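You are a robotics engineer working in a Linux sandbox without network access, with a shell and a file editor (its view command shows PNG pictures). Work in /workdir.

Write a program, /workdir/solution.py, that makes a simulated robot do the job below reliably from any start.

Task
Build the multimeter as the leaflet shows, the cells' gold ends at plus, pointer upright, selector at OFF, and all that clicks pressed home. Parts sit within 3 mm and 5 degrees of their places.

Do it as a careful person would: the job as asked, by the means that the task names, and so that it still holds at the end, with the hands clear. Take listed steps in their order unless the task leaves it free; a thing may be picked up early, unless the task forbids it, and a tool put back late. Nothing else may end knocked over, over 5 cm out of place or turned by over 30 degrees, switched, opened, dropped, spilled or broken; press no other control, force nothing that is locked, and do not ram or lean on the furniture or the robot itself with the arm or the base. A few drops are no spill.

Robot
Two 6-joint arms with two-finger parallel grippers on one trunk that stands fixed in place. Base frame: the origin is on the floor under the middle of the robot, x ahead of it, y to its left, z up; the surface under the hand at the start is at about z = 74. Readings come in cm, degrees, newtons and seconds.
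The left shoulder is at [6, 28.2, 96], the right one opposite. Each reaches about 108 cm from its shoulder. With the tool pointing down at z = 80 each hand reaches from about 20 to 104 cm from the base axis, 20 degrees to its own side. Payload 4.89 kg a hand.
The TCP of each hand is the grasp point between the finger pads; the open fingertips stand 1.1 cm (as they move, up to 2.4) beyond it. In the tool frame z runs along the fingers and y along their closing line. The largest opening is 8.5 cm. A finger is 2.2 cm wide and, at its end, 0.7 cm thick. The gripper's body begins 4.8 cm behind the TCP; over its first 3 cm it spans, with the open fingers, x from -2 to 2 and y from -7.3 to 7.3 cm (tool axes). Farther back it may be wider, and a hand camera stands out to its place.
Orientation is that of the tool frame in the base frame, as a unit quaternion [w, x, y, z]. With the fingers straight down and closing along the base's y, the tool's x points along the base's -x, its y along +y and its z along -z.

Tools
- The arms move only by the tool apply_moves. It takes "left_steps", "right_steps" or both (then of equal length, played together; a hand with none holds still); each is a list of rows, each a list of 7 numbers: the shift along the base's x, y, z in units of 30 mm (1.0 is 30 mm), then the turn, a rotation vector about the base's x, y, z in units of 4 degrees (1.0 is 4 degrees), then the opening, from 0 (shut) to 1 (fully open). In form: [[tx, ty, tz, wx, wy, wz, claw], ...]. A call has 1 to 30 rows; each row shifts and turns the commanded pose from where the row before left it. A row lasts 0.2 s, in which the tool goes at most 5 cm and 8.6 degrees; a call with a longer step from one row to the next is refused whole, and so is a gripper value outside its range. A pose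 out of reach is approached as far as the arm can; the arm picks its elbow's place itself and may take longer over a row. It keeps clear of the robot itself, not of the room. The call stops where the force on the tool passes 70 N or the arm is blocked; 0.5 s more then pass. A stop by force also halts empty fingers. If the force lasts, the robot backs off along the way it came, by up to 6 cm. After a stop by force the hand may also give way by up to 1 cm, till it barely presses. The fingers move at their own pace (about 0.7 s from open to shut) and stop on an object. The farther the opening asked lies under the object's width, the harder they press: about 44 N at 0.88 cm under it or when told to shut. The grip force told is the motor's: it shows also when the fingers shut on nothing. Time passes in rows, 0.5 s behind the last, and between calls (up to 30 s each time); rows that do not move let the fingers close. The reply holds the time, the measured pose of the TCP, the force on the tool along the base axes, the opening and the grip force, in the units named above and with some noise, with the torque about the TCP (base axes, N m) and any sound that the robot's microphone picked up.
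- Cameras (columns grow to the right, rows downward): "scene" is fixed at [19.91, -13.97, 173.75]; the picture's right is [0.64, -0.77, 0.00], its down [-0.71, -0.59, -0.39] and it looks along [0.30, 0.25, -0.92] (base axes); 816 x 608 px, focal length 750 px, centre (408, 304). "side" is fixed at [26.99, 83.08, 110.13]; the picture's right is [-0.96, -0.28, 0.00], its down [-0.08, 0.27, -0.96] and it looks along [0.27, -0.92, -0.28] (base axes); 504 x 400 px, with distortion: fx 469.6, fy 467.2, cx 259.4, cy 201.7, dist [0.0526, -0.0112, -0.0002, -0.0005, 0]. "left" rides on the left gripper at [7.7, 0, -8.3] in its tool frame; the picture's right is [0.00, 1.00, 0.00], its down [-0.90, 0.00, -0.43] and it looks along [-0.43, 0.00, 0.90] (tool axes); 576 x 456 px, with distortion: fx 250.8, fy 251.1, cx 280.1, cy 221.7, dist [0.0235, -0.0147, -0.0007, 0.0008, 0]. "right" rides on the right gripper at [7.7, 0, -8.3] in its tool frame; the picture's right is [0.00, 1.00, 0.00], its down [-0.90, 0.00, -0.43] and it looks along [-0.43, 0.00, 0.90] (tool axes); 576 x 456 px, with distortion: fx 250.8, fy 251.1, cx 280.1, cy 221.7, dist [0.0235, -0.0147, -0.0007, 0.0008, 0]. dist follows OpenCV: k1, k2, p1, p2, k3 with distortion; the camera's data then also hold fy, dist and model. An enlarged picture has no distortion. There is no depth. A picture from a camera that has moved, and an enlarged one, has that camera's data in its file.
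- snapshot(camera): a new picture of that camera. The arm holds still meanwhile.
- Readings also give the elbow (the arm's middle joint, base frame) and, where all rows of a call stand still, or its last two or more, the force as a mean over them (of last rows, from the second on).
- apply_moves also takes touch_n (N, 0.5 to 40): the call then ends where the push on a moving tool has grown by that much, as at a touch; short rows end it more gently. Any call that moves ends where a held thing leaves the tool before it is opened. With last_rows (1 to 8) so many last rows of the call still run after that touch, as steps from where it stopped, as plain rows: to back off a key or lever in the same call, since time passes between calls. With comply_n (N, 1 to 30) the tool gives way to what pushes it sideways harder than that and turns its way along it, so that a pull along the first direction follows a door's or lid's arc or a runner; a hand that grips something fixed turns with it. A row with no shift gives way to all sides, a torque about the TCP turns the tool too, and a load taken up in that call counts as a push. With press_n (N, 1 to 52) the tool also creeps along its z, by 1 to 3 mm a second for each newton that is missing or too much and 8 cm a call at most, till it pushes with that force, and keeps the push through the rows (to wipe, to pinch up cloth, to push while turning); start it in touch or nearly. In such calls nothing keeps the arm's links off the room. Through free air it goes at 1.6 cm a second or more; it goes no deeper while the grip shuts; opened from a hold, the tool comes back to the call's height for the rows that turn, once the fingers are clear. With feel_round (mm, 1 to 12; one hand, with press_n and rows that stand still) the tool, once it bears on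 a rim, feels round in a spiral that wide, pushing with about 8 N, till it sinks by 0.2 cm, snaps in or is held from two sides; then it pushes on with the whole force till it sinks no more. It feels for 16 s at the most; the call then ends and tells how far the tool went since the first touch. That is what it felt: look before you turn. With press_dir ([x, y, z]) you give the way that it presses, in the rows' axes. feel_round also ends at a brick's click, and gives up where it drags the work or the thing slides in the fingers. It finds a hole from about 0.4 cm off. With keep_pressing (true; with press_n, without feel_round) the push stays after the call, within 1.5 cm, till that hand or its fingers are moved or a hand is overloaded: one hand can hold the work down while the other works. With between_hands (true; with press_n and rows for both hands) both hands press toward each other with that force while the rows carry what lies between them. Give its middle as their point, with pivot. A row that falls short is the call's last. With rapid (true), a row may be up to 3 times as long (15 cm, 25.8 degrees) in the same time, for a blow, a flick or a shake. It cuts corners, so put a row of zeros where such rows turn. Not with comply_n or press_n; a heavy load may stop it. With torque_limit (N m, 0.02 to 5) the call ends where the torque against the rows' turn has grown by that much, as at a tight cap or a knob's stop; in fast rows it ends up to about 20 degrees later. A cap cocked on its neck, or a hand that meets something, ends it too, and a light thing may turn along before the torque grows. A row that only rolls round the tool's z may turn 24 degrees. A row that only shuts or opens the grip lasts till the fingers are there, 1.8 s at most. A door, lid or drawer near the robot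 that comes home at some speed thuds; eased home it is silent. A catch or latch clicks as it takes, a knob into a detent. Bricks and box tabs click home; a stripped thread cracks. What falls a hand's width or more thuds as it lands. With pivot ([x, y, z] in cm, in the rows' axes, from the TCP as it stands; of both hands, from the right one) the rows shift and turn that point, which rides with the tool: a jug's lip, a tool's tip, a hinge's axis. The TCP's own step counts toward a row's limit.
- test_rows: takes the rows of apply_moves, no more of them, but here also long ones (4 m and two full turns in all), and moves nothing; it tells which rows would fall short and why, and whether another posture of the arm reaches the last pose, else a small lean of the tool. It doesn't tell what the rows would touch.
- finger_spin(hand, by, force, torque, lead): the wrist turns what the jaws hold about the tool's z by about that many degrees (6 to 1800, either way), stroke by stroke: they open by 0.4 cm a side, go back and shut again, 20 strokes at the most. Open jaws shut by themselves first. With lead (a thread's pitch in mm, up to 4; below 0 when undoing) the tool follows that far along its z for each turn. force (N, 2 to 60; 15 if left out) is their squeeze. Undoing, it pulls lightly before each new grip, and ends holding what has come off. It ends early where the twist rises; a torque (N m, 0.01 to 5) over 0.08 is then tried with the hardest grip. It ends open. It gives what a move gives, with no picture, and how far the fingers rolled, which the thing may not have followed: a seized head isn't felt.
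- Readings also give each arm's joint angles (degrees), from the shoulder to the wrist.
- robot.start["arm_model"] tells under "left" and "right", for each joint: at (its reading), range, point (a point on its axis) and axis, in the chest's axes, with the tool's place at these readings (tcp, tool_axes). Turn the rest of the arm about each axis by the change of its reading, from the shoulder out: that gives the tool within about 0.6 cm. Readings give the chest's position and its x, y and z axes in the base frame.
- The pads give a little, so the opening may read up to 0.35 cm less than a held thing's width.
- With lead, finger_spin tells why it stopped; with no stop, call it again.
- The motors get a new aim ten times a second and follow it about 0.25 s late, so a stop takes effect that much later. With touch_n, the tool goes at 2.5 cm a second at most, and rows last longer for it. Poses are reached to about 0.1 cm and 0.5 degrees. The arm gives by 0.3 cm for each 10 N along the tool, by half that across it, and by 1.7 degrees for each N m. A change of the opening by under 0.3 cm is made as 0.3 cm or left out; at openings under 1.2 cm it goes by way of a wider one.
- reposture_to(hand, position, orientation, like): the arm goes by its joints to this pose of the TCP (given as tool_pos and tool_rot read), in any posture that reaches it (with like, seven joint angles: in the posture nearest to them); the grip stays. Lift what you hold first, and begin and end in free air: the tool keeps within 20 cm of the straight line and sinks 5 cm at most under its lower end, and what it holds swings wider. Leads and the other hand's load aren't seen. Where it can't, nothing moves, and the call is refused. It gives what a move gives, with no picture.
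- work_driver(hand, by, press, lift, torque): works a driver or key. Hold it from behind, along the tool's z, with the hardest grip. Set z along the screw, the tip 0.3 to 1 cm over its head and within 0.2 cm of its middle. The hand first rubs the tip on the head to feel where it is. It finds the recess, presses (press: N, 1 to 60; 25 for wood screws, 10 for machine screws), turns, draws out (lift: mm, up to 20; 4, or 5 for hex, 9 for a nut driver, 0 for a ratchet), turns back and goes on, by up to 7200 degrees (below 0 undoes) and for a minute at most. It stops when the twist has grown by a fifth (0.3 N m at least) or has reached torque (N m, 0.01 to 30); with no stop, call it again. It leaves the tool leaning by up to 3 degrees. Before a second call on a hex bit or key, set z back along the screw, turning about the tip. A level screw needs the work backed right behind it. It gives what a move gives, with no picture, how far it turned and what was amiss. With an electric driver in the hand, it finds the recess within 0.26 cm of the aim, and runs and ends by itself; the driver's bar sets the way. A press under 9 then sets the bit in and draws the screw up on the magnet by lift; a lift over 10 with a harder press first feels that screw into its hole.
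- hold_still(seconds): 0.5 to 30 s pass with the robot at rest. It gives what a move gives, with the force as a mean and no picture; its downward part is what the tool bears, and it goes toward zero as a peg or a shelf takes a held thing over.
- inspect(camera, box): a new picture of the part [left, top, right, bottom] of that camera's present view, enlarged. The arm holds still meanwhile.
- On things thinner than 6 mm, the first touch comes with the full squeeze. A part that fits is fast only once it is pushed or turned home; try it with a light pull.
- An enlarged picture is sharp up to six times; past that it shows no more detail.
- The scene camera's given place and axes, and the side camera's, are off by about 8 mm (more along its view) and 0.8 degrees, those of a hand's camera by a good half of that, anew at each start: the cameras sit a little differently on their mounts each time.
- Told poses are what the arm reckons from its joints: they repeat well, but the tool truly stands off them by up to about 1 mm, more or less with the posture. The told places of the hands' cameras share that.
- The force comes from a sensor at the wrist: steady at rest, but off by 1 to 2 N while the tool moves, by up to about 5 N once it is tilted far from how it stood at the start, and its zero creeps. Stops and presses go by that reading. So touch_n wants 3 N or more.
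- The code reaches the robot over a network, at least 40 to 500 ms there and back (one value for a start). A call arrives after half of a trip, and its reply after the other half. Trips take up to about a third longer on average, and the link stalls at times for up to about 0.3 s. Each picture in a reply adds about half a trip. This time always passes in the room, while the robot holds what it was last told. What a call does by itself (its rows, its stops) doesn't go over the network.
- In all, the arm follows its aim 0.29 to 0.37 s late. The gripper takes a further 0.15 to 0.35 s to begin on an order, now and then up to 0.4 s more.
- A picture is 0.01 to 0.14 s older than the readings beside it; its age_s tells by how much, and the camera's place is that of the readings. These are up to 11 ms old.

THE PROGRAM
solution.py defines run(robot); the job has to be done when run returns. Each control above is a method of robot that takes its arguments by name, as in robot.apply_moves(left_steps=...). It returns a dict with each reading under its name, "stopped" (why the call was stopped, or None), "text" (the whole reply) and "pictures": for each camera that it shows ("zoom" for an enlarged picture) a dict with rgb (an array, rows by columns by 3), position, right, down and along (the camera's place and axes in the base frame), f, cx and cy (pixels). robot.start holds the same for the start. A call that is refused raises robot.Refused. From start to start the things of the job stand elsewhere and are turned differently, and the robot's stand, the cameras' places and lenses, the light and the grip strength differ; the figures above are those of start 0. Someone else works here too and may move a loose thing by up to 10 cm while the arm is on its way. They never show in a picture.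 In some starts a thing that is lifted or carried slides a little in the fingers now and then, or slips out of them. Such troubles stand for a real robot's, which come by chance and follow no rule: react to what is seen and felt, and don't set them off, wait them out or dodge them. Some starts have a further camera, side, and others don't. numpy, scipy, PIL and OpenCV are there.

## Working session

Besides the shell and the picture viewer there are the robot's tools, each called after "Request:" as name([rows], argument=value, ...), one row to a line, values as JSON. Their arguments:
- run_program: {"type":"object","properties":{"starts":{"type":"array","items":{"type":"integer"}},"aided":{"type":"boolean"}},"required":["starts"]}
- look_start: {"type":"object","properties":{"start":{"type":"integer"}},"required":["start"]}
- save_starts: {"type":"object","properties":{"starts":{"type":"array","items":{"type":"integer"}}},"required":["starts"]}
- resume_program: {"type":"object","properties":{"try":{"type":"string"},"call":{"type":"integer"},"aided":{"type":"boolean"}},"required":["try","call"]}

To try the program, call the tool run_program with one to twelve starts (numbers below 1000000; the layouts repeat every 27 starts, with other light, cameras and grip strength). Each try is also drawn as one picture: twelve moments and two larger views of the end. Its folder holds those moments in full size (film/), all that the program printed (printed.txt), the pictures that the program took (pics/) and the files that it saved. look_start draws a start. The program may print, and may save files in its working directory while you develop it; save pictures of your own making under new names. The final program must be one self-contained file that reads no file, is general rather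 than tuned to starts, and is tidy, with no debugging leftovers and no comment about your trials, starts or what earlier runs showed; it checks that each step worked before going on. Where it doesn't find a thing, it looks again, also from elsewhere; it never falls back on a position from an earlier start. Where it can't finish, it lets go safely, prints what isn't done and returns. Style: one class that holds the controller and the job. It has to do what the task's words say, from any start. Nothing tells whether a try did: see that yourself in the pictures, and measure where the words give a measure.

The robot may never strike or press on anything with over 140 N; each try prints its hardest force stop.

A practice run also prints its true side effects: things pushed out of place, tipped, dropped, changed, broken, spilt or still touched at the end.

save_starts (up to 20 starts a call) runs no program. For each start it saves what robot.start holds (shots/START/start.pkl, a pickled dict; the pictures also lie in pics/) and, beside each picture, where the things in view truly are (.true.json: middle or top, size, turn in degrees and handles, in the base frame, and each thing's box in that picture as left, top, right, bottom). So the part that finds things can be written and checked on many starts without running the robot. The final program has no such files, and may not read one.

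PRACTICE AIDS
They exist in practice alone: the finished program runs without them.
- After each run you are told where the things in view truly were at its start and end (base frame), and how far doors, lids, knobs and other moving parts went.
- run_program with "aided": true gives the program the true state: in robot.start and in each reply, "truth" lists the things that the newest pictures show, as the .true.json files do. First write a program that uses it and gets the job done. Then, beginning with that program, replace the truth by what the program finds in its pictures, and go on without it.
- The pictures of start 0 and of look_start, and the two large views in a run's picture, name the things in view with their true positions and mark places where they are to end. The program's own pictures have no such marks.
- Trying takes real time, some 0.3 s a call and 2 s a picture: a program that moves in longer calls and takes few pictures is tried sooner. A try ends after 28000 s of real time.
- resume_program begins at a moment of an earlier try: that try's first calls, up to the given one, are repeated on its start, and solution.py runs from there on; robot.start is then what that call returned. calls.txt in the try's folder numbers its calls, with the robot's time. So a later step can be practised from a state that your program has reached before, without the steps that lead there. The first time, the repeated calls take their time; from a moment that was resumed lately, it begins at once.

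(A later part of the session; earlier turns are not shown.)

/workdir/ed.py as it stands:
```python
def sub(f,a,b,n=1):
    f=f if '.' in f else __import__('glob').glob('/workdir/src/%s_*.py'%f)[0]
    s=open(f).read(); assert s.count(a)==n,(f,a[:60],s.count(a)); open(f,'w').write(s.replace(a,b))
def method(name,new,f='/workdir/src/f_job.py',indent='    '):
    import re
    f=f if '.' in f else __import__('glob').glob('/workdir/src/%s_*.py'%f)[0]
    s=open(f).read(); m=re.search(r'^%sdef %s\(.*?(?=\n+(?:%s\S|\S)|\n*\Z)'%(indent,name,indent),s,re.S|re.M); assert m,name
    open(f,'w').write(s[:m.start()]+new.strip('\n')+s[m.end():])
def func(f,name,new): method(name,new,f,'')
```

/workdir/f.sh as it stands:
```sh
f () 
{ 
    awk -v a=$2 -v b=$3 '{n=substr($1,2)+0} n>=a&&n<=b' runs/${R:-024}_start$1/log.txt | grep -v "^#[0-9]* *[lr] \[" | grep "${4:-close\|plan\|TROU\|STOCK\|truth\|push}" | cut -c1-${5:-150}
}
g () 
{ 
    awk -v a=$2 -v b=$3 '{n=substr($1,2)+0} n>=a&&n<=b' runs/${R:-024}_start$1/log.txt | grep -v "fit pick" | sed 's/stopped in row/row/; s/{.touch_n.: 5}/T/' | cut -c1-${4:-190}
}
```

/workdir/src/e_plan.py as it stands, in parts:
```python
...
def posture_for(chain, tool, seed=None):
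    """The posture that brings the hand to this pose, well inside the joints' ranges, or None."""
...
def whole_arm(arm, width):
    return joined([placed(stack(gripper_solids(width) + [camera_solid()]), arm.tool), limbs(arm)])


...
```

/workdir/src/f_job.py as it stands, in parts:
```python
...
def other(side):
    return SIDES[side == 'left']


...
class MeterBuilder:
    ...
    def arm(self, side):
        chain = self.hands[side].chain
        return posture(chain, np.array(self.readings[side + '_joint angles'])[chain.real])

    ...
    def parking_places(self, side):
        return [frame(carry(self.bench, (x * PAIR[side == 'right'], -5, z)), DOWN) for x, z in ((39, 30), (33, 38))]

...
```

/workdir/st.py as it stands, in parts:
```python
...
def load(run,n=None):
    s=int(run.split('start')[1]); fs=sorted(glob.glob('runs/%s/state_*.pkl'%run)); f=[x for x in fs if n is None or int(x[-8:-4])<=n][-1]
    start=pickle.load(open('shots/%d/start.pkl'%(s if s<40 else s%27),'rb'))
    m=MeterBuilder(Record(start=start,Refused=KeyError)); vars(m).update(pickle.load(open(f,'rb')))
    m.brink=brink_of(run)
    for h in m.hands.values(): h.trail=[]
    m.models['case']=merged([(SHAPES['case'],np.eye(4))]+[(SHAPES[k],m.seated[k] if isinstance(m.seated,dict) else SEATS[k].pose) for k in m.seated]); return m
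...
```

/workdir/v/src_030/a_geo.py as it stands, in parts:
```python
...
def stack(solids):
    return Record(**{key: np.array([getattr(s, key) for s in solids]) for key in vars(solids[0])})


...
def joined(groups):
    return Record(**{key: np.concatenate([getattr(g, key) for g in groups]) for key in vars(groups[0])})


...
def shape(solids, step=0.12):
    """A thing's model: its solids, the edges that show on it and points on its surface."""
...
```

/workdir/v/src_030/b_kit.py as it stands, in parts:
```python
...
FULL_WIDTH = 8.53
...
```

```bash
cd /workdir; python3 - <<'EOF'
from ed import *
method('worker','''
    def worker(self, side, solids):
        """What a plan for this hand has to mind, with a wide berth for the other arm in its parking place."""
        hand, parked = self.hands[side], posture_for(self.hands[other(side)].chain, self.parking_places(other(side))[0])
        partner = whole_arm(parked or self.arm(other(side)), FULL_WIDTH)
        partner.half = partner.half + 2
        return Record(chain=hand.chain, tried=hand.tried, solids=joined([solids, partner]))
''')
EOF
export OMP_NUM_THREADS=1; (python3 t39.py 150 2 > v/o0.txt &  python3 t39.py 150 3 > v/o1.txt; wait); cat v/o0.txt v/o1.txt | awk '/retraced (left|right)/{printf "%s ",$NF;next}{print}'; cat t9.py
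```

```text
5.4 2.4 4.3 2.5 0.9 2.0 6.2 1.7 3.2 4.4 5.9 0.7 2.0 8.0 1.4 2.9 2.9 3.2 2.2 4.2 1.7 4.2 2.2 2.6 1.8 4.0 3.1 6.4 2.1 3.7 3.2 3.0 Counter({('put', 'direct'): 76, ('FAIL', 'take', 'no free'): 42, ('put', 'retraced'): 32})
2.1 5.0 4.7 5.1 8.0 8.0 0.5 4.9 3.2 1.6 1.0 4.5 4.7 1.2 3.6 1.4 7.4 -0.2 7.8 2.1 4.7 1.7 5.8 4.3 7.5 5.2 Counter({('put', 'direct'): 85, ('FAIL', 'take', 'no free'): 39, ('put', 'retraced'): 26})
from lib import *
def bite(kind,p):
    best=-1
    for g in GRIPS[kind]:
        if abs(g.width-p.width)<1e-6 and abs(g.axes[:,1]@p.hold[:3,1])>.999:
            l=carry(inverse(p.hold),g.patch); best=max(best,(0.5-np.hypot(np.maximum(np.abs(l[:,0])-.6,0),np.maximum(l[:,2]-tip_reach(p.width)+.5,0))).max())
    return best
for s in map(int,sys.argv[1:]):
    start=pickle.load(open('shots/%d/start.pkl'%s,'rb'))
    m=MeterBuilder(Record(start=start)); m.bench,m.leaflet,m.parts=pickle.load(open('v/found%d.pkl'%s,'rb')); m.brink=m.bench@frame((0,-23,-.9))
    out=[]; T0=time.time()
    for k in SEATS:
        if k not in m.parts: m.parts[k]=m.seat_of(k); m.take_over(k); out.append(k+':missing'); continue
        line=''; p=None; low=1
        for n in range(4):
            t0=time.time()
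            p=m.plan(k)
            if not p: line+=' FAIL'; break
            lean=lambda a:angle_between(a.arm.tool[:3,2],-Z); low=min(low,bite(k,p))
            line+=' %s%.1f%s %.0f/%.0f g%.2f/%.2f b%.2f w%.1f'%('S' if p.final else 'R',p.cost,p.side[0],lean(p.take),lean(p.put),p.take.gap,p.put.gap,bite(k,p),p.width)+(' %.0fs'%(time.time()-t0) if time.time()-t0>12 else '')
            if p.final: break
            q=p.put.part; up=np.argmax(np.abs(q[2,:3])); A=swing(q[:3,up]*np.sign(q[2,up]),Z)@q[:3,:3]; c=carry(q,SHAPES[k].middle)
            m.parts[k]=frame(c*(1,1,0)+m.bench[2,3]*Z-A@SHAPES[k].middle*(1,1,0)-(SHAPES[k].skin@A.T)[:,2].min()*Z,A)
        if len(sys.argv)==2 or p is None or not p.final or n>2 or low<.33 or max(float(x[1:4]) for x in line.split() if x[0] in 'RS')>3.5: out.append(k+':'+line)
        m.parts[k]=m.seat_of(k); m.take_over(k)
    print(s,'%.0fs'%(time.time()-T0),('\n' if len(sys.argv)==2 else ' | ').join(out),flush=True)
```

```bash
cd /workdir; export OMP_NUM_THREADS=1; ls v/found*.pkl | wc -l; (python3 t9.py $(seq 0 2 26) > v/o0.txt 2>&1 &  python3 t9.py $(seq 1 2 25) > v/o1.txt 2>&1; wait); sort -n v/o0.txt v/o1.txt | cut -c1-260
```

```text
27
Still running in the background as job /tmp/bash_jobs.1000/2dd62540de0c (pid 12103).
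```

View /workdir/runs/030_start3251/film.png

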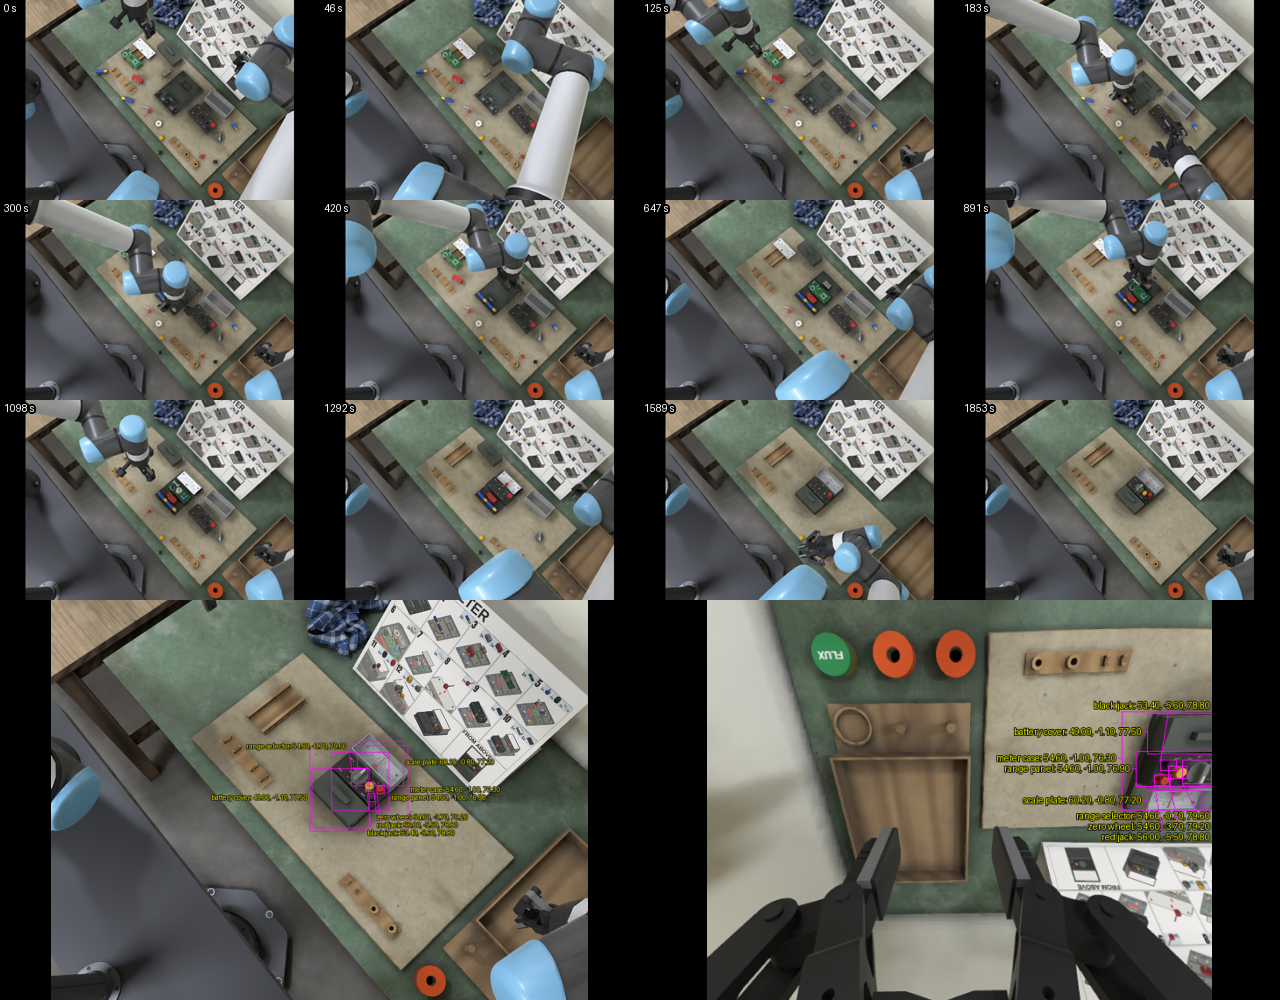

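```bash
cd /workdir; ls runs/030_start3251 runs/030_start3251/film; ls runs/030_start3251/pics | tail -5; cat pv.py; cat runs/030_start3251/printed.txt
```

```text
runs/030_start3251:
calls.txt
film
film.png
pics
printed.txt
solution.py

runs/030_start3251/film:
00_0s.png
01_46s.png
02_125s.png
03_183s.png
04_300s.png
05_420s.png
06_647s.png
07_891s.png
08_1098s.png
09_1292s.png
10_1589s.png
11_1853s.png
899_zoom.png
911_zoom.json
911_zoom.png
912_zoom.json
912_zoom.png
# pv.py RUN_START first last [step]: montage of the program's own pictures, by picture number
import cv2,numpy as np,sys,glob,json,os
run,s=sys.argv[1].split('_'); d='runs/%s_start%s/pics/'%(run,s); a,b=int(sys.argv[2]),int(sys.argv[3]); step=int(sys.argv[4]) if len(sys.argv)>4 else 1
fs=sorted((f for f in glob.glob(d+'*_zoom.png')),key=lambda f:int(os.path.basename(f).split('_')[0])); fs=[f for f in fs if a<=int(os.path.basename(f).split('_')[0])<=b][::step]
ims=[]
for f in fs:
    J=json.load(open(f[:-3]+'json')); im=cv2.resize(cv2.imread(f),(288,228),interpolation=cv2.INTER_AREA)
    cv2.putText(im,os.path.basename(f).split('_')[0]+' %s'%np.round(J['position']).astype(int),(4,16),0,.5,(255,255,0),1,cv2.LINE_AA); ims.append(im)
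ims+=[ims[0]*0]*(-len(ims)%6); cv2.imwrite('v/a.png',np.vstack([np.hstack(ims[i:i+6]) for i in range(0,len(ims),6)])); print(len(fs))
```

```bash
cd /workdir; cat > endv.py <<'EOF'
# endv.py RUN: rectified late pictures of scale and selector for each start
import cv2,numpy as np,sys,glob,json,os
def cam(f):
    J=json.load(open(f[:-3]+'json')); return np.array(J['position']),np.array([J['right'],J['down'],J['along']]),J['f'],J['cx'],J['cy']
def warp(f,c,z,hx,hy,s):
    p,A,F,cx,cy=cam(f); im=cv2.imread(f)
    v,u=np.mgrid[:int(2*hx*s),:int(2*hy*s)]; P=np.stack([c[0]+hx-v/s,c[1]+hy-u/s,0*u+z],-1); q=(P-p)@A.T
    return cv2.remap(im,(F*q[...,0]/q[...,2]+cx).astype('f4'),(F*q[...,1]/q[...,2]+cy).astype('f4'),cv2.INTER_CUBIC)
def aim(f,z):
    p,A,F,cx,cy=cam(f); h,w=cv2.imread(f).shape[:2]; r=np.array([(w/2-cx)/F,(h/2-cy)/F,1])@A; return p+r*(z-p[2])/r[2]
tiles=[]
for d in sorted(glob.glob('runs/%s_start*'%sys.argv[1]),key=lambda d:int(d.split('start')[1])):
    fs=sorted(glob.glob(d+'/pics/*_zoom.png'),key=lambda f:int(os.path.basename(f).split('_')[0]))
    c=aim(fs[-2],79.6); best=None
    for f in fs[-75:]:
        p,A,F,_,_=cam(f); sc=c+(5.6,0,-2); r=sc-p; 
        w=warp(f,sc,77.5,2.2,5,6).astype(float); g=w.min(-1); vis=(g>70).mean()
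        score=vis**4*min(F/np.linalg.norm(r),30)*(abs(r[2])/np.linalg.norm(r))**3
        if best is None or score>best[0]: best=score,f
    a=warp(best[1],c+(5.6,0,0),77.5,3.8,7,22); b=warp(fs[-2],c,80.6,3.2,7,22)
    t=np.vstack([a,b]); t=(255*(t/255)**.7).astype('u1'); cv2.putText(t,d.split('start')[1]+' #'+os.path.basename(best[1]).split('_')[0]+'/'+os.path.basename(fs[-2]).split('_')[0],(4,16),0,.5,(255,255,0),1,cv2.LINE_AA); tiles.append(t)
tiles+=[tiles[0]*0]*(-len(tiles)%4); cv2.imwrite('v/a.png',np.vstack([np.hstack(tiles[i:i+4]) for i in range(0,len(tiles),4)]))
EOF
OMP_NUM_THREADS=1 python3 endv.py 030
```

```text
(no output)
```

View /workdir/v/a.png

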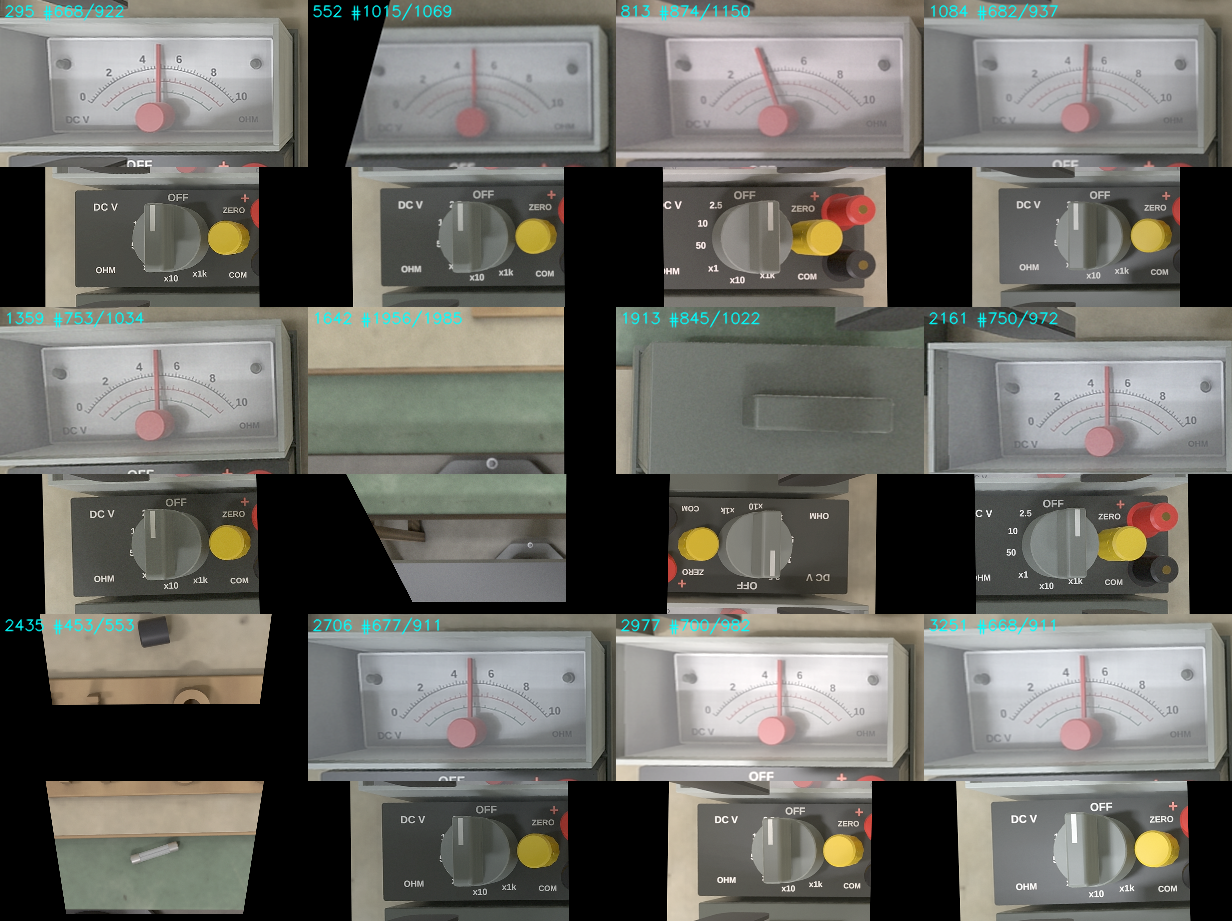

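```bash
cd /workdir; sort -n v/o0.txt v/o1.txt | cut -c1-220; python3 pv.py 030_813 660 880; head -c 600 runs/030_start813/calls.txt
```

```text
0 41s 
1 58s fuse: R2.4r 30/18 g0.07/0.63 b0.32 w0.6 28s S1.3r 0/0 g0.12/0.07 b0.48 w3.2
2 23s 
3 22s 
4 51s 
5 12s 
6 37s 
7 29s 
8 35s 
9 48s 
10 18s red_jack: R3.9r 5/20 g0.07/0.26 b0.48 w1.9 S1.7r 60/30 g0.18/0.22 b0.48 w1.4
11 22s 
12 29s red_jack: R3.9r 15/0 g0.13/0.51 b0.40 w1.9 S1.9r 60/30 g0.11/0.25 b0.48 w1.4
13 20s 
14 48s 
15 42s 
16 35s 
17 33s 
18 55s 
19 27s 
20 79s fuse: R2.9r 25/16 g0.05/0.20 b0.32 w3.2 30s S1.5r 0/15 g0.12/0.06 b0.48 w3.2
21 48s buzzer: R3.8r 10/5 g0.07/0.52 b0.48 w1.4 R0.9r 40/26 g0.21/0.27 b0.49 w1.4 S0.1r 0/0 g0.72/0.23 b0.50 w1.4
22 76s trimmer: R3.6l 0/0 g0.30/0.32 b0.50 w3.0 35s R0.8l 50/40 g0.28/0.33 b0.50 w1.4 S0.0l 0/0 g0.88/0.30 b0.50 w1.4
23 28s 
24 57s black_jack: R1.6r 0/0 g0.33/0.36 b0.50 w1.4 R1.6r 0/0 g0.32/0.36 b0.50 w1.4 R1.6r 0/0 g0.32/0.36 b0.50 w1.4 R1.6r 0/0 g0.32/0.36 b0.50 w1.4
25 49s 
26 18s 
52
1 2.8 s apply_moves
2 4.5 s apply_moves
3 4.7 s inspect
4 5.0 s inspect
5 7.0 s apply_moves
6 7.2 s inspect
7 7.5 s inspect
8 9.8 s inspect
9 10.1 s inspect
10 13.4 s apply_moves
11 13.7 s inspect
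12 14.0 s inspect
13 16.7 s apply_moves
14 16.9 s inspect
15 17.2 s inspect
16 22.9 s apply_moves
17 23.1 s inspect
18 23.4 s inspect
19 26.2 s apply_moves
20 26.4 s inspect
21 26.7 s inspect
22 42.1 s test_rows
23 47.5 s apply_moves
24 47.8 s test_rows
25 54.3 s apply_moves
26 58.1 s apply_moves
27 59.7 s apply_moves
28 60.0 s test_rows
29 64.6 s apply_moves
30 64.9 s test_rows
31 70.3 s apply_moves
```

View /workdir/v/a.png

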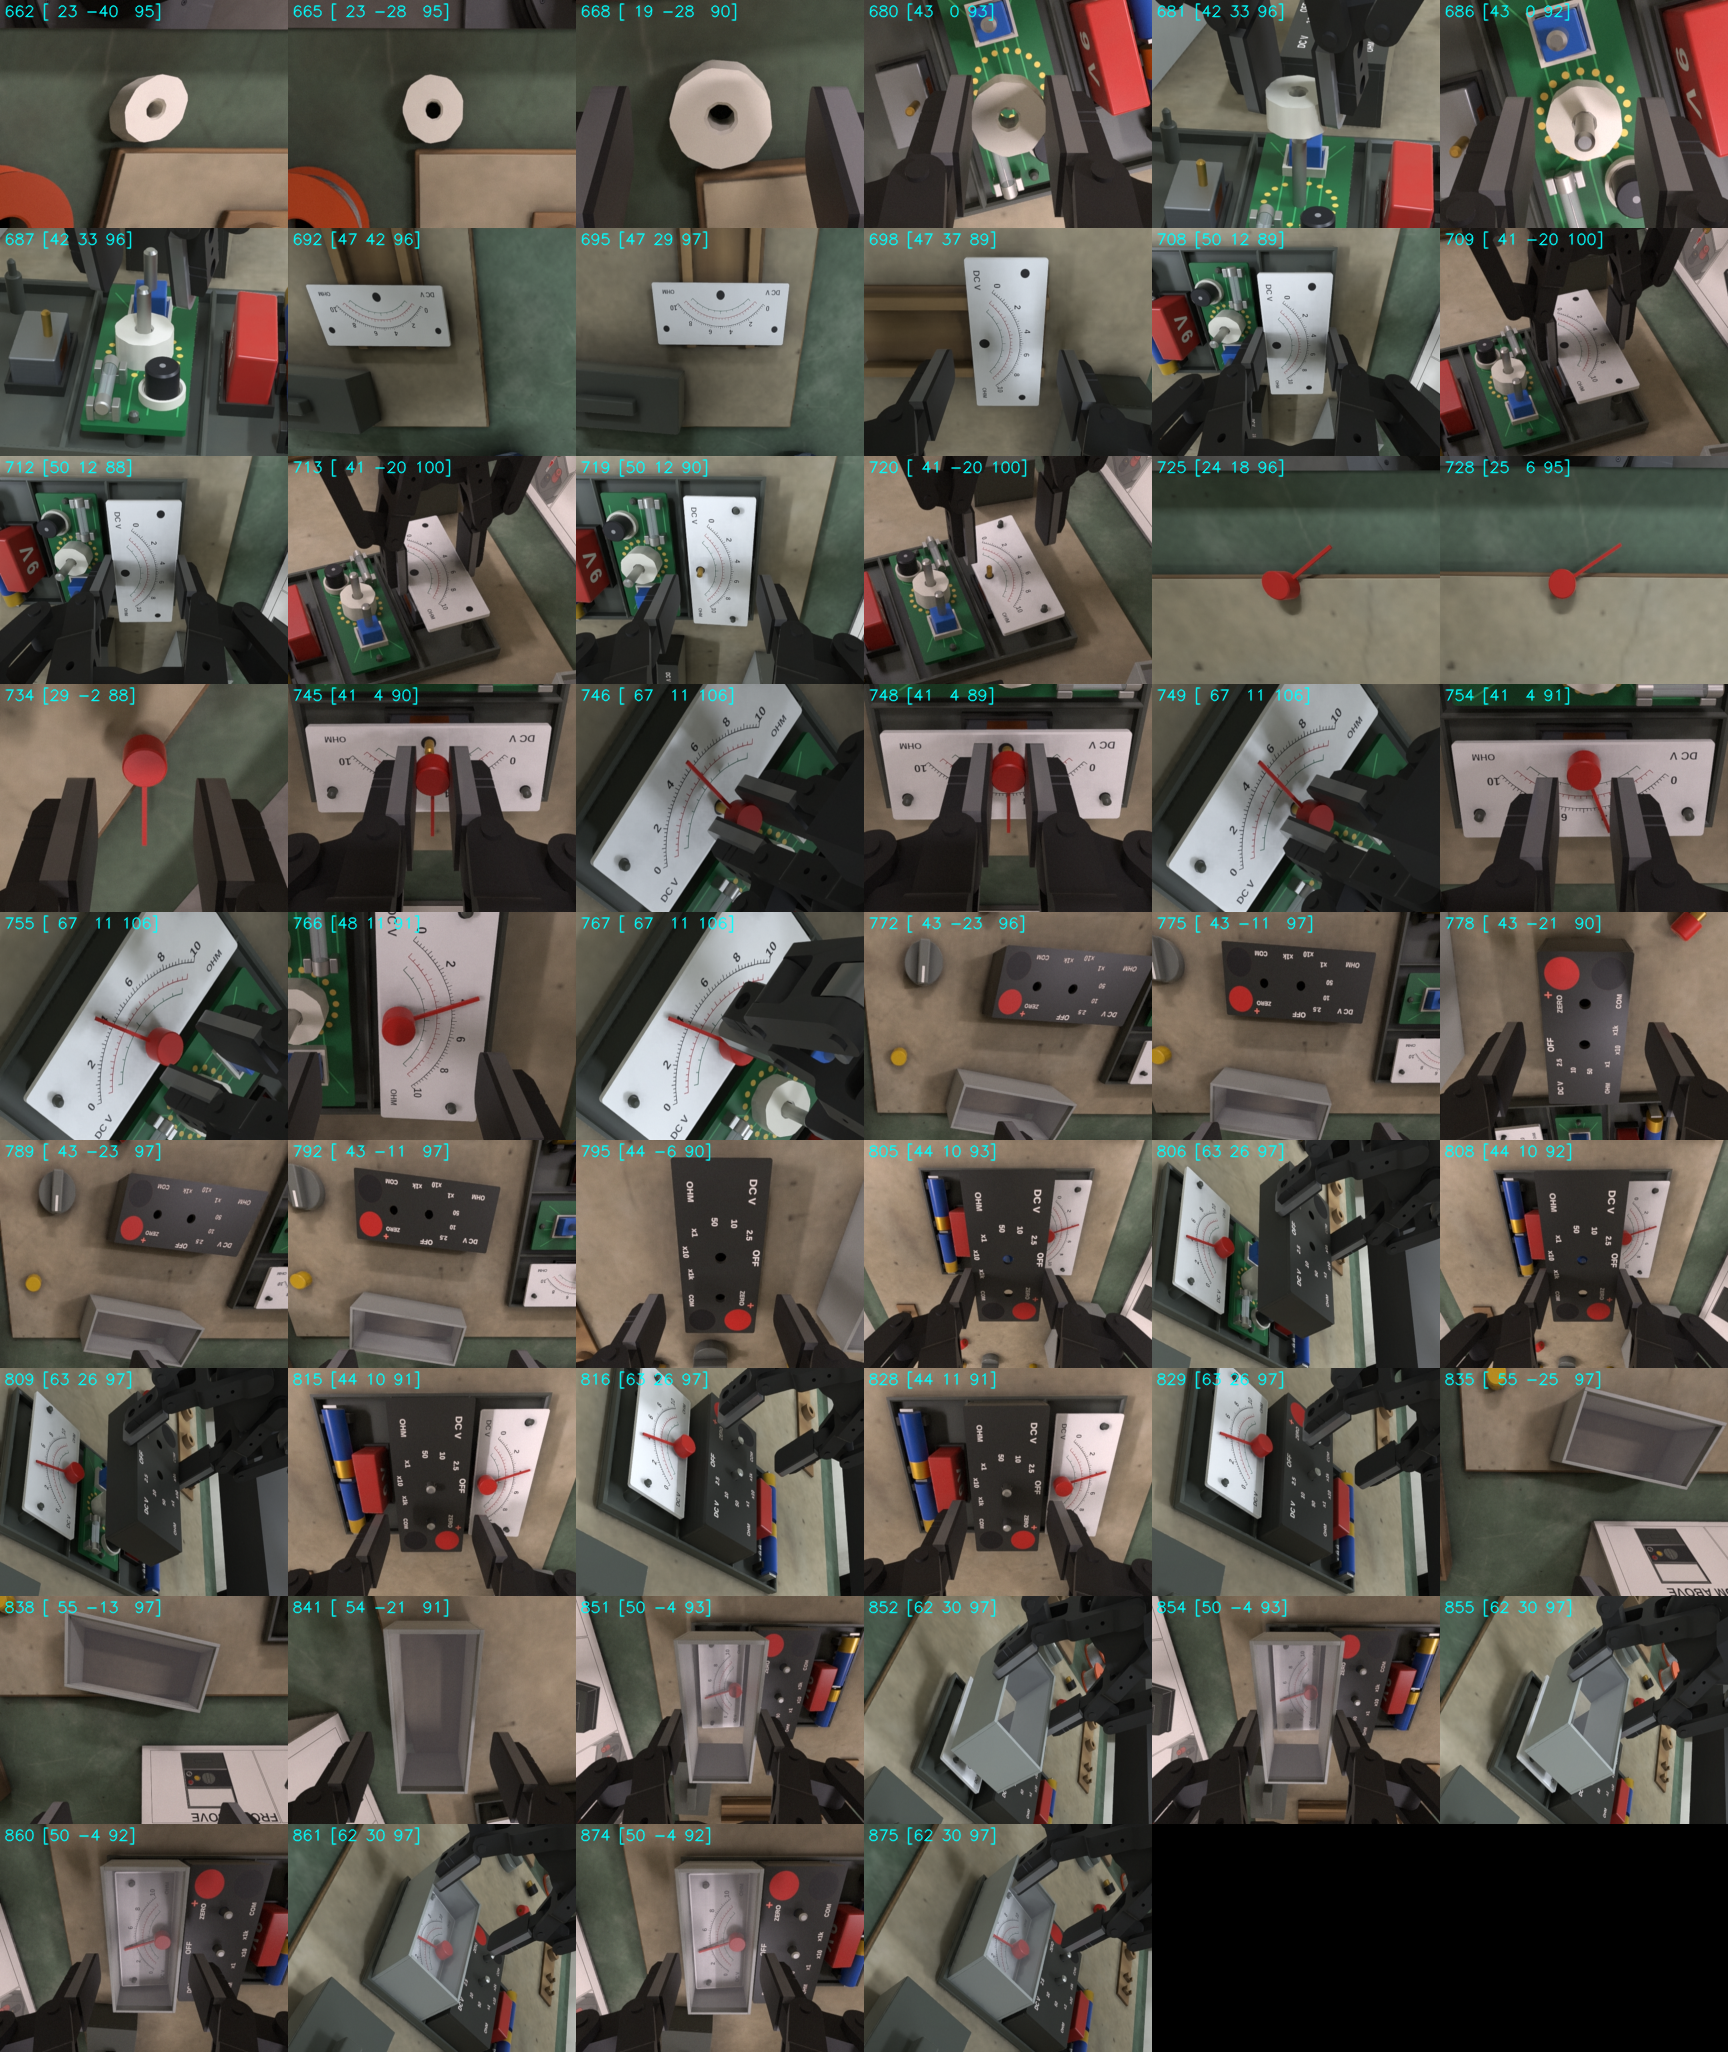

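```bash
cd /workdir; sed -n 745,770p runs/030_start813/calls.txt | tr '\n' ';'; cat src/c_fit.py
```

```text
745 1448.6 s apply_moves;746 1450.4 s apply_moves;747 1450.7 s test_rows;748 1456.9 s apply_moves;749 1457.2 s inspect;750 1457.5 s inspect;751 1460.8 s apply_moves;752 1461.0 s inspect;753 1461.3 s inspect;754 1464.8 s apply_moves;755 1469.1 s apply_moves;756 1470.8 s apply_moves;757 1472.2 s apply_moves;758 1474.0 s apply_moves;759 1474.2 s inspect;760 1474.5 s inspect;761 1478.4 s apply_moves;762 1478.6 s test_rows;763 1480.4 s apply_moves;764 1483.7 s apply_moves;765 1485.5 s apply_moves;766 1487.3 s apply_moves;767 1489.0 s apply_moves;768 1490.2 s apply_moves;769 1491.2 s apply_moves;770 1492.8 s apply_moves;

# ---------------------------------------------------------------- fitting models to pictures

FINE = (0.14, 0.1, 0.07, 0.05, 0.04)


def pixels(view, points):
    local = (points - view.pose[:3, 3]) @ view.pose[:3, :3]
    return local[..., :2] / np.maximum(local[..., 2:], 1e-3) * view.focal + view.centre


def within(view, spots, margin=2):
    return ((spots > margin) & (spots < np.array(view.image.shape[1::-1]) - 1 - margin)).all(-1)


def sample(image, spots):
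    flat = spots.reshape(len(spots), -1, 2).astype('f4')
    values = cv2.remap(image, flat, None, cv2.INTER_LINEAR, borderMode=cv2.BORDER_REPLICATE)
    return values.reshape(spots.shape[:-1] + image.shape[2:])


def outline(model, pose, view, screens):
    """The model's edges as this view sees them: points, the directions across and along them, and
    their tones. Screens are other solids that may hide them."""
    edge, eye = model.edges, carry(inverse(pose), view.pose[:3, 3])
    sight = unit(eye - edge.core)
    first, second = np.sum(edge.one * sight, 1), np.sum(edge.two * sight, 1)
    across = unit(np.cross(edge.tangent, sight))
    across[(np.sum(across * (edge.one + edge.two), 1) < 0) & ~edge.flank] *= -1
    rim = (first * second < 0) | edge.flank
    points = edge.core + edge.radius[:, None] * np.where(rim[:, None], across, unit(edge.one + edge.two))
    keep = ((np.maximum(first, second) > 0.05) | edge.flank) & (np.abs(np.sum(edge.tangent * sight, 1)) < 0.97)
    seen = Record(points=carry(pose, points), across=across @ pose[:3, :3].T, along=edge.tangent @ pose[:3, :3].T,
                  rim=rim, print=np.sum(edge.one * edge.two, 1) > 0.9, tone=edge.tone)
    seen = chosen(seen, keep & within(view, pixels(view, seen.points), 4))
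    eye = view.pose[:3, 3]
    own = placed(chosen(model.solids, ~model.solids.flat), pose)
    rays = seen.points + 0.04 * seen.across * seen.rim[:, None] - eye
    clear = depths(own, eye, rays).min(0) > 1 - 0.12 / np.linalg.norm(rays, axis=1)
    if screens is not None and len(screens.half):
        for side in (-0.06, 0.06):
            rays = seen.points + side * seen.across - eye
            clear &= depths(screens, eye, rays).min(0) > 1 - 0.25 / np.linalg.norm(rays, axis=1)
    return chosen(seen, clear)


def edge_offsets(view, seen, window):
    """How far across each model edge the picture's edge lies, and how distinct that is (0 to 1)."""
    pixel = np.median((seen.points - view.pose[:3, 3]) @ view.pose[:3, 2]) / view.focal
    window = max(window, 2.5 * pixel)
    step = max(0.8 * pixel, window / 14)
    offsets = np.arange(-np.ceil(window / step) - 2, np.ceil(window / step) + 3) * step
    points = (seen.points[:, None, None] + offsets[:, None, None] * seen.across[:, None, None]
              + np.array([-2, 0, 2])[:, None] * pixel * seen.along[:, None, None])
    colours = sample(view.image, pixels(view, points)).mean(2)
    contrast = np.linalg.norm(colours[:, 2:] - colours[:, :-2], axis=2)
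    left, middle, right = contrast[:, :-2], contrast[:, 1:-1], contrast[:, 2:]
    offsets = offsets[2:-2]
    strength = middle / (colours[:, 2:-2].mean(2) + 25)
    merit = np.sqrt(strength) * np.exp(-(offsets / window) ** 2) * ((middle >= left) & (middle > right))
    best = np.arange(len(merit)), merit.argmax(1)
    between = 0.5 * (right - left)[best] / np.maximum((2 * middle - left - right)[best], 1e-6)
    distinct = np.clip((strength[best] - 0.035) / 0.15, 0, 1) * (merit[best] > 0)
    return offsets[best[1]] + np.clip(between, -0.5, 0.5) * step, distinct, pixel


def nudged(pose, change, about):
    """The pose after a small shift and a small turn (radians) about a point, in the base's axes."""
    return shifted(turned(pose, Rotation.from_rotvec(change[3:]).as_matrix(), about), change[:3])


def robust_solve(rows, offsets, weights, scale, stiffness, pull):
    """Least squares that plays down outliers, with springs that pull the unknowns toward given values."""
    change = np.zeros(rows.shape[1])
    for spread in (3 * scale, 2 * scale, scale, scale):
        trust = weights / (1 + ((offsets - rows @ change) / spread) ** 2) ** 2 / (3 * scale) ** 2
        change = np.linalg.solve(rows.T @ (rows * trust[:, None]) + stiffness,
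                                 rows.T @ (offsets * trust) + stiffness @ pull)
    return change


def slides(view, seen, reach, count):
    """The shifts across the line of sight that lay these edges best on the picture's edges."""
    if len(seen.points) < 3:
        return []
    spots = pixels(view, seen.points)
    normals = unit(pixels(view, seen.points + 0.01 * seen.across) - spots)
    depth = np.median((seen.points - view.pose[:3, 3]) @ view.pose[:3, 2])
    radius = reach * view.focal / depth
    step = max(1.5, radius / 20)
    image = np.log(cv2.GaussianBlur(view.image, (0, 0), 0.6 * step) + 25)
    line = np.arange(-radius, radius + step, step)
    shifts = np.stack(np.meshgrid(line, line), -1).reshape(-1, 1, 2)
    few = slice(None, None, 1 + len(spots) // 250)
    ahead, behind = (sample(image, spots[few] + s * step * normals[few] + shifts) for s in PAIR)
    merit = np.minimum(np.linalg.norm(ahead - behind, axis=2), 0.5).mean(1)
    merit *= 1 - 0.1 * np.sum(shifts[:, 0] ** 2, 1) / radius ** 2
    merit = merit.reshape(len(line), -1).astype('f4')
    peaks = np.flatnonzero(merit >= cv2.dilate(merit, np.ones((3, 3), 'u1')))
    best = peaks[np.argsort(-merit.flat[peaks])[:count]]
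    return list(shifts[best, 0] @ view.pose[:3, :2].T * depth / view.focal)


def body(model, pose, give=(5, 60), axes=np.eye(3)):
    """A model to be fitted. Give tells how far it may be off, in cm and degrees along the given axes."""
    shift, spin = (np.ones(3) * amount for amount in give)
    stiffness = np.zeros((6, 6))
    stiffness[:3, :3] = axes / shift ** 2 @ axes.T
    stiffness[3:, 3:] = axes / np.radians(spin) ** 2 @ axes.T
    return Record(model=model, pose=pose, expected=pose, stiffness=stiffness, match=0.0, count=0)


def rig(views, give=(0.001, 0.001)):
    """Views whose cameras are off by the same unknown amount. Each may carry fixed bodies as marks."""
    return Record(views=[Record(**vars(view)) for view in views], offset=np.eye(4),
                  stiffness=np.diag(np.repeat([give[0], np.radians(give[1])], 3) ** -2.0))


def adjust(bodies, rigs, windows, screens=None):
    """Fits bodies and cameras together to the edges in the pictures, in ever narrower windows.
    Each body's match is then the share of its edges that the pictures show where they should be;
    its support weighs those shown against those missing, marks and holes most."""
    size = 6 * (len(bodies) + len(rigs))
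    for window in windows:
        rows, offsets, weights, hits = [np.zeros((0, size))], [[]], [[]], [[np.zeros((2, 0))] for _ in bodies]
        middles = [carry(b.pose, b.model.middle) for b in bodies]
        solids = [placed(chosen(b.model.solids, ~b.model.solids.flat), b.pose) for b in bodies]
        for r, cameras in enumerate(rigs, len(bodies)):
            for view in cameras.views:
                for k, thing in enumerate(bodies + getattr(view, 'marks', [])):
                    others = [s for j, s in enumerate(solids) if j != k] + [view.hand] + [screens] * (screens is not None)
                    seen = outline(thing.model, thing.pose, view, joined(others) if k < len(bodies) else None)
                    if len(seen.points) < 3:
                        continue
                    offset, distinct, pixel = edge_offsets(view, seen, window if k < len(bodies) else min(window, 0.15))
                    row = np.zeros((len(offset), size))
                    lever = np.cross(seen.points - view.pose[:3, 3], seen.across)
                    row[:, 6 * r:6 * r + 6] = -np.hstack([seen.across @ view.pose[:3, :3], lever @ view.pose[:3, :3]])
                    if k < len(bodies):
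                        row[:, 6 * k:6 * k + 6] = np.hstack([seen.across, np.cross(seen.points - middles[k], seen.across)])
                        hit = (np.abs(offset) < 0.025 + 0.6 * pixel) & (distinct > 0.1)
                        hits[k].append(np.array([hit, seen.print])[:, seen.rim | seen.print])
                    rows.append(row)
                    offsets.append(offset)
                    weights.append(distinct * np.where(seen.rim | seen.print, 1, 0.3) / (1 + (pixel / 0.03) ** 2))
        stiffness, pull = np.zeros((size, size)), []
        for k, item in enumerate(bodies + rigs):
            stiffness[6 * k:6 * k + 6, 6 * k:6 * k + 6] = item.stiffness
        for thing, middle in zip(bodies, middles):
            pull += [carry(thing.expected, thing.model.middle) - middle,
                     np.radians(rotation_vector(thing.expected[:3, :3] @ thing.pose[:3, :3].T))]
        for cameras in rigs:
            pull += [-cameras.offset[:3, 3], -np.radians(rotation_vector(cameras.offset[:3, :3]))]
        change = robust_solve(np.vstack(rows), np.concatenate(offsets), np.concatenate(weights), max(window / 3, 0.012),
                              stiffness, np.concatenate(pull)).reshape(-1, 6)
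        for thing, middle, step, found in zip(bodies, middles, change, hits):
            hit, printed = np.hstack(found)
            thing.pose, thing.count = nudged(thing.pose, step, middle), len(hit)
            thing.match, thing.support = hit.sum() / (len(hit) + 3), np.sum((hit - 0.4) * (1 + 2 * printed))
        for cameras, step in zip(rigs, change[len(bodies):]):
            step = nudged(np.eye(4), step, np.zeros(3))
            cameras.offset = cameras.offset @ step
            for view in cameras.views:
                view.pose = view.pose @ step


def lock_on(thing, view, screens, reach):
    """The best of several fits of a body to one view, begun where it is and at the likeliest shifts."""
    seen, fits = outline(thing.model, thing.pose, view, joined([screens, view.hand])), []
    for shift in [0 * Z] + slides(view, seen, reach, 3):
        fits.append(Record(**{**vars(thing), 'pose': shifted(thing.pose, shift)}))
        adjust(fits[-1:], [rig([view])], FINE, screens)
    return max(fits, key=lambda fit: fit.match)


def fit_together(base, thing, views):
    """Fits a base and a thing on or over it to two cameras' views, the second of which may be a little off."""
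    def attempt(base, thing, views, windows):
        bodies = [Record(**vars(base)), Record(**vars(thing))]
        adjust(bodies, [rig(views[:1]), rig(views[1:], (0.1, 0.3))], windows)
        return bodies

    plain = attempt(base, thing, views, (0.2,) + FINE)
    cover = placed(chosen(thing.model.solids, ~thing.model.solids.flat), thing.pose)
    first, second = (lock_on(base, view, cover, 2.0) for view in views)
    change = first.pose @ inverse(second.pose)
    views = [views[0], Record(**{**vars(views[1]), 'pose': change @ views[1].pose})]
    under = placed(chosen(base.model.solids, ~base.model.solids.flat), first.pose)
    tries = [attempt(first, lock_on(thing, view, under, 0.8), views, FINE) for view in views]
    return max([plain] + tries, key=lambda bodies: sum(one.match for one in bodies) + 0.03 * (bodies is plain))


def agreement(model, pose, views):
    """The mean distinctness of the picture's edges right where the model has its edges."""
    marks = []
    for view in views:
        seen = outline(model, pose, view, None)
        offset, distinct, pixel = edge_offsets(view, seen, 0.04)
        marks.append(distinct * np.exp(-(offset / (0.01 + 0.5 * pixel)) ** 2))
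    return np.concatenate(marks).mean()


def mount_from_pads(views):
    """How a hand's camera sits off its told place, from pictures of its own finger pads."""
    best = None
    for depth in np.linspace(-1.2, 1.2, 9):
        pads, first = views[0].marks[0], Record(**{**vars(views[0]), 'pose': views[0].pose @ frame(depth * Z)})
        start = frame(depth * Z - slides(first, outline(pads.model, pads.pose, first, None), 1.2, 1)[0] @ first.pose[:3, :3])
        cameras = rig(views, (0.5, 0.7))
        for view in cameras.views:
            view.pose = view.pose @ start
        adjust([], [cameras], (0.15, 0.1, 0.07, 0.05, 0.04, 0.03))
        merit = np.mean([agreement(view.marks[0].model, view.marks[0].pose, [view]) for view in cameras.views])
        if best is None or merit > best[0]:
            best = merit, start @ cameras.offset
    return best[1]
```

```bash
cd /workdir; export OMP_NUM_THREADS=1; sed 's/^from lib import \*/from lib import *\ndef worker(self,side,solids):\n    hand, parked = self.hands[side], posture_for(self.hands[other(side)].chain, self.parking_places(other(side))[0]); partner = whole_arm(parked, FULL_WIDTH); partner.half = partner.half + float(__import__("os").environ["B"]); return Record(chain=hand.chain, tried=hand.tried, solids=joined([solids, partner]))\nMeterBuilder.worker=worker/' t9.py > t9b.py; (B=0 python3 t9b.py 24 > v/o0.txt & B=2 python3 t9b.py 24 > v/o1.txt; wait); grep -h jack v/o0.txt v/o1.txt; . ./f.sh; R=025; f 24 0 2000 "=====\|plan" | tail -14
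```

```text
red_jack: S2.2l 20/70 g0.11/0.15 b0.40 w1.4
black_jack: S2.2l 20/70 g0.11/0.15 b0.40 w1.4
red_jack: S2.3l 20/70 g0.11/0.13 b0.40 w1.4
black_jack: R1.6r 0/0 g0.33/0.36 b0.50 w1.4 R1.6r 0/0 g0.32/0.36 b0.50 w1.4 R1.6r 0/0 g0.32/0.36 b0.50 w1.4 R1.6r 0/0 g0.32/0.36 b0.50 w1.4
#596   plan S0.2 right lean 0/0 gap 1.51/0.19 w5.20 tip [-1.8   0.    2.28]
#634 ===== window t 1249.9 cpu 232
#642   plan S0.2 right lean 0/0 gap 3.65/0.29 w5.20 tip [-0.    0.    3.44]
#680 ===== cover t 1337.1 cpu 241
#688   plan S0.1 left lean 0/0 gap 3.41/0.63 w1.20 tip [0.   0.   3.26]
#727 ===== red_jack t 1421.9 cpu 251
#736   plan S2.3 left lean 50/40 gap 0.19/0.12 w1.40 tip [-0.13  0.    1.22]
#774 ===== black_jack t 1500.9 cpu 260
#782   plan S2.3 left lean 20/70 gap 0.11/0.15 w1.40 tip [ 0.44 -0.    1.89]
#821 ===== wheel t 1592.4 cpu 272
#829   plan FORCED drag wheel [29.57 -2.65 75.64]
#854   plan S0.1 left lean 0/0 gap 0.56/0.30 w1.70 tip [-0.2   0.    0.36]
#889 ===== selector t 1711.2 cpu 281
#897   plan S0.1 right lean 0/0 gap 1.43/0.38 w0.90 tip [ 0.   -0.    1.23]
```

```bash
cd /workdir; python3 - <<'EOF'
from ed import *
method('worker','''
    def worker(self, side, solids):
        """What a plan for this hand has to mind, the other arm in its parking place included."""
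        hand, partner = self.hands[side], posture_for(self.hands[other(side)].chain, self.parking_places(other(side))[0])
        return Record(chain=hand.chain, tried=hand.tried,
                      solids=joined([solids, whole_arm(partner or self.arm(other(side)), FULL_WIDTH)]))
''')
s=open('endv.py').read()
s=s.replace("    for f in fs[-75:]:\n        p,A,F,_,_=cam(f); sc=c+(5.6,0,-2)","    sg=-1 if int(d.split('start')[1])%27==23 else 1\n    for f in fs[-75:]:\n        p,A,F,_,_=cam(f); sc=c+(5.6*sg,0,-2)").replace("c+(5.6,0,0)","c+(5.6*sg,0,0)")
s=s.replace("for d in sorted(glob.glob('runs/%s_start*'%sys.argv[1]),key=lambda d:int(d.split('start')[1])):","for d in [d for r in sys.argv[1:] for d in sorted(glob.glob('runs/%s_start*'%r if '_' not in r else 'runs/'+r.replace('_','_start')),key=lambda d:int(d.split('start')[1]))]:")
s=s.replace("-len(tiles)%4","-len(tiles)%C").replace("tiles[i:i+4]","tiles[i:i+C]").replace("len(tiles),4)","len(tiles),C)").replace("tiles=[]","tiles=[]; C=int(os.environ.get('C',4)); S=int(os.environ.get('S',22))").replace(",7,22)",",7,S)")
open('endv.py','w').write(s)
EOF
C=7 S=15 OMP_NUM_THREADS=1 python3 endv.py 024 025 030_1913
```

```text
(no output)
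```

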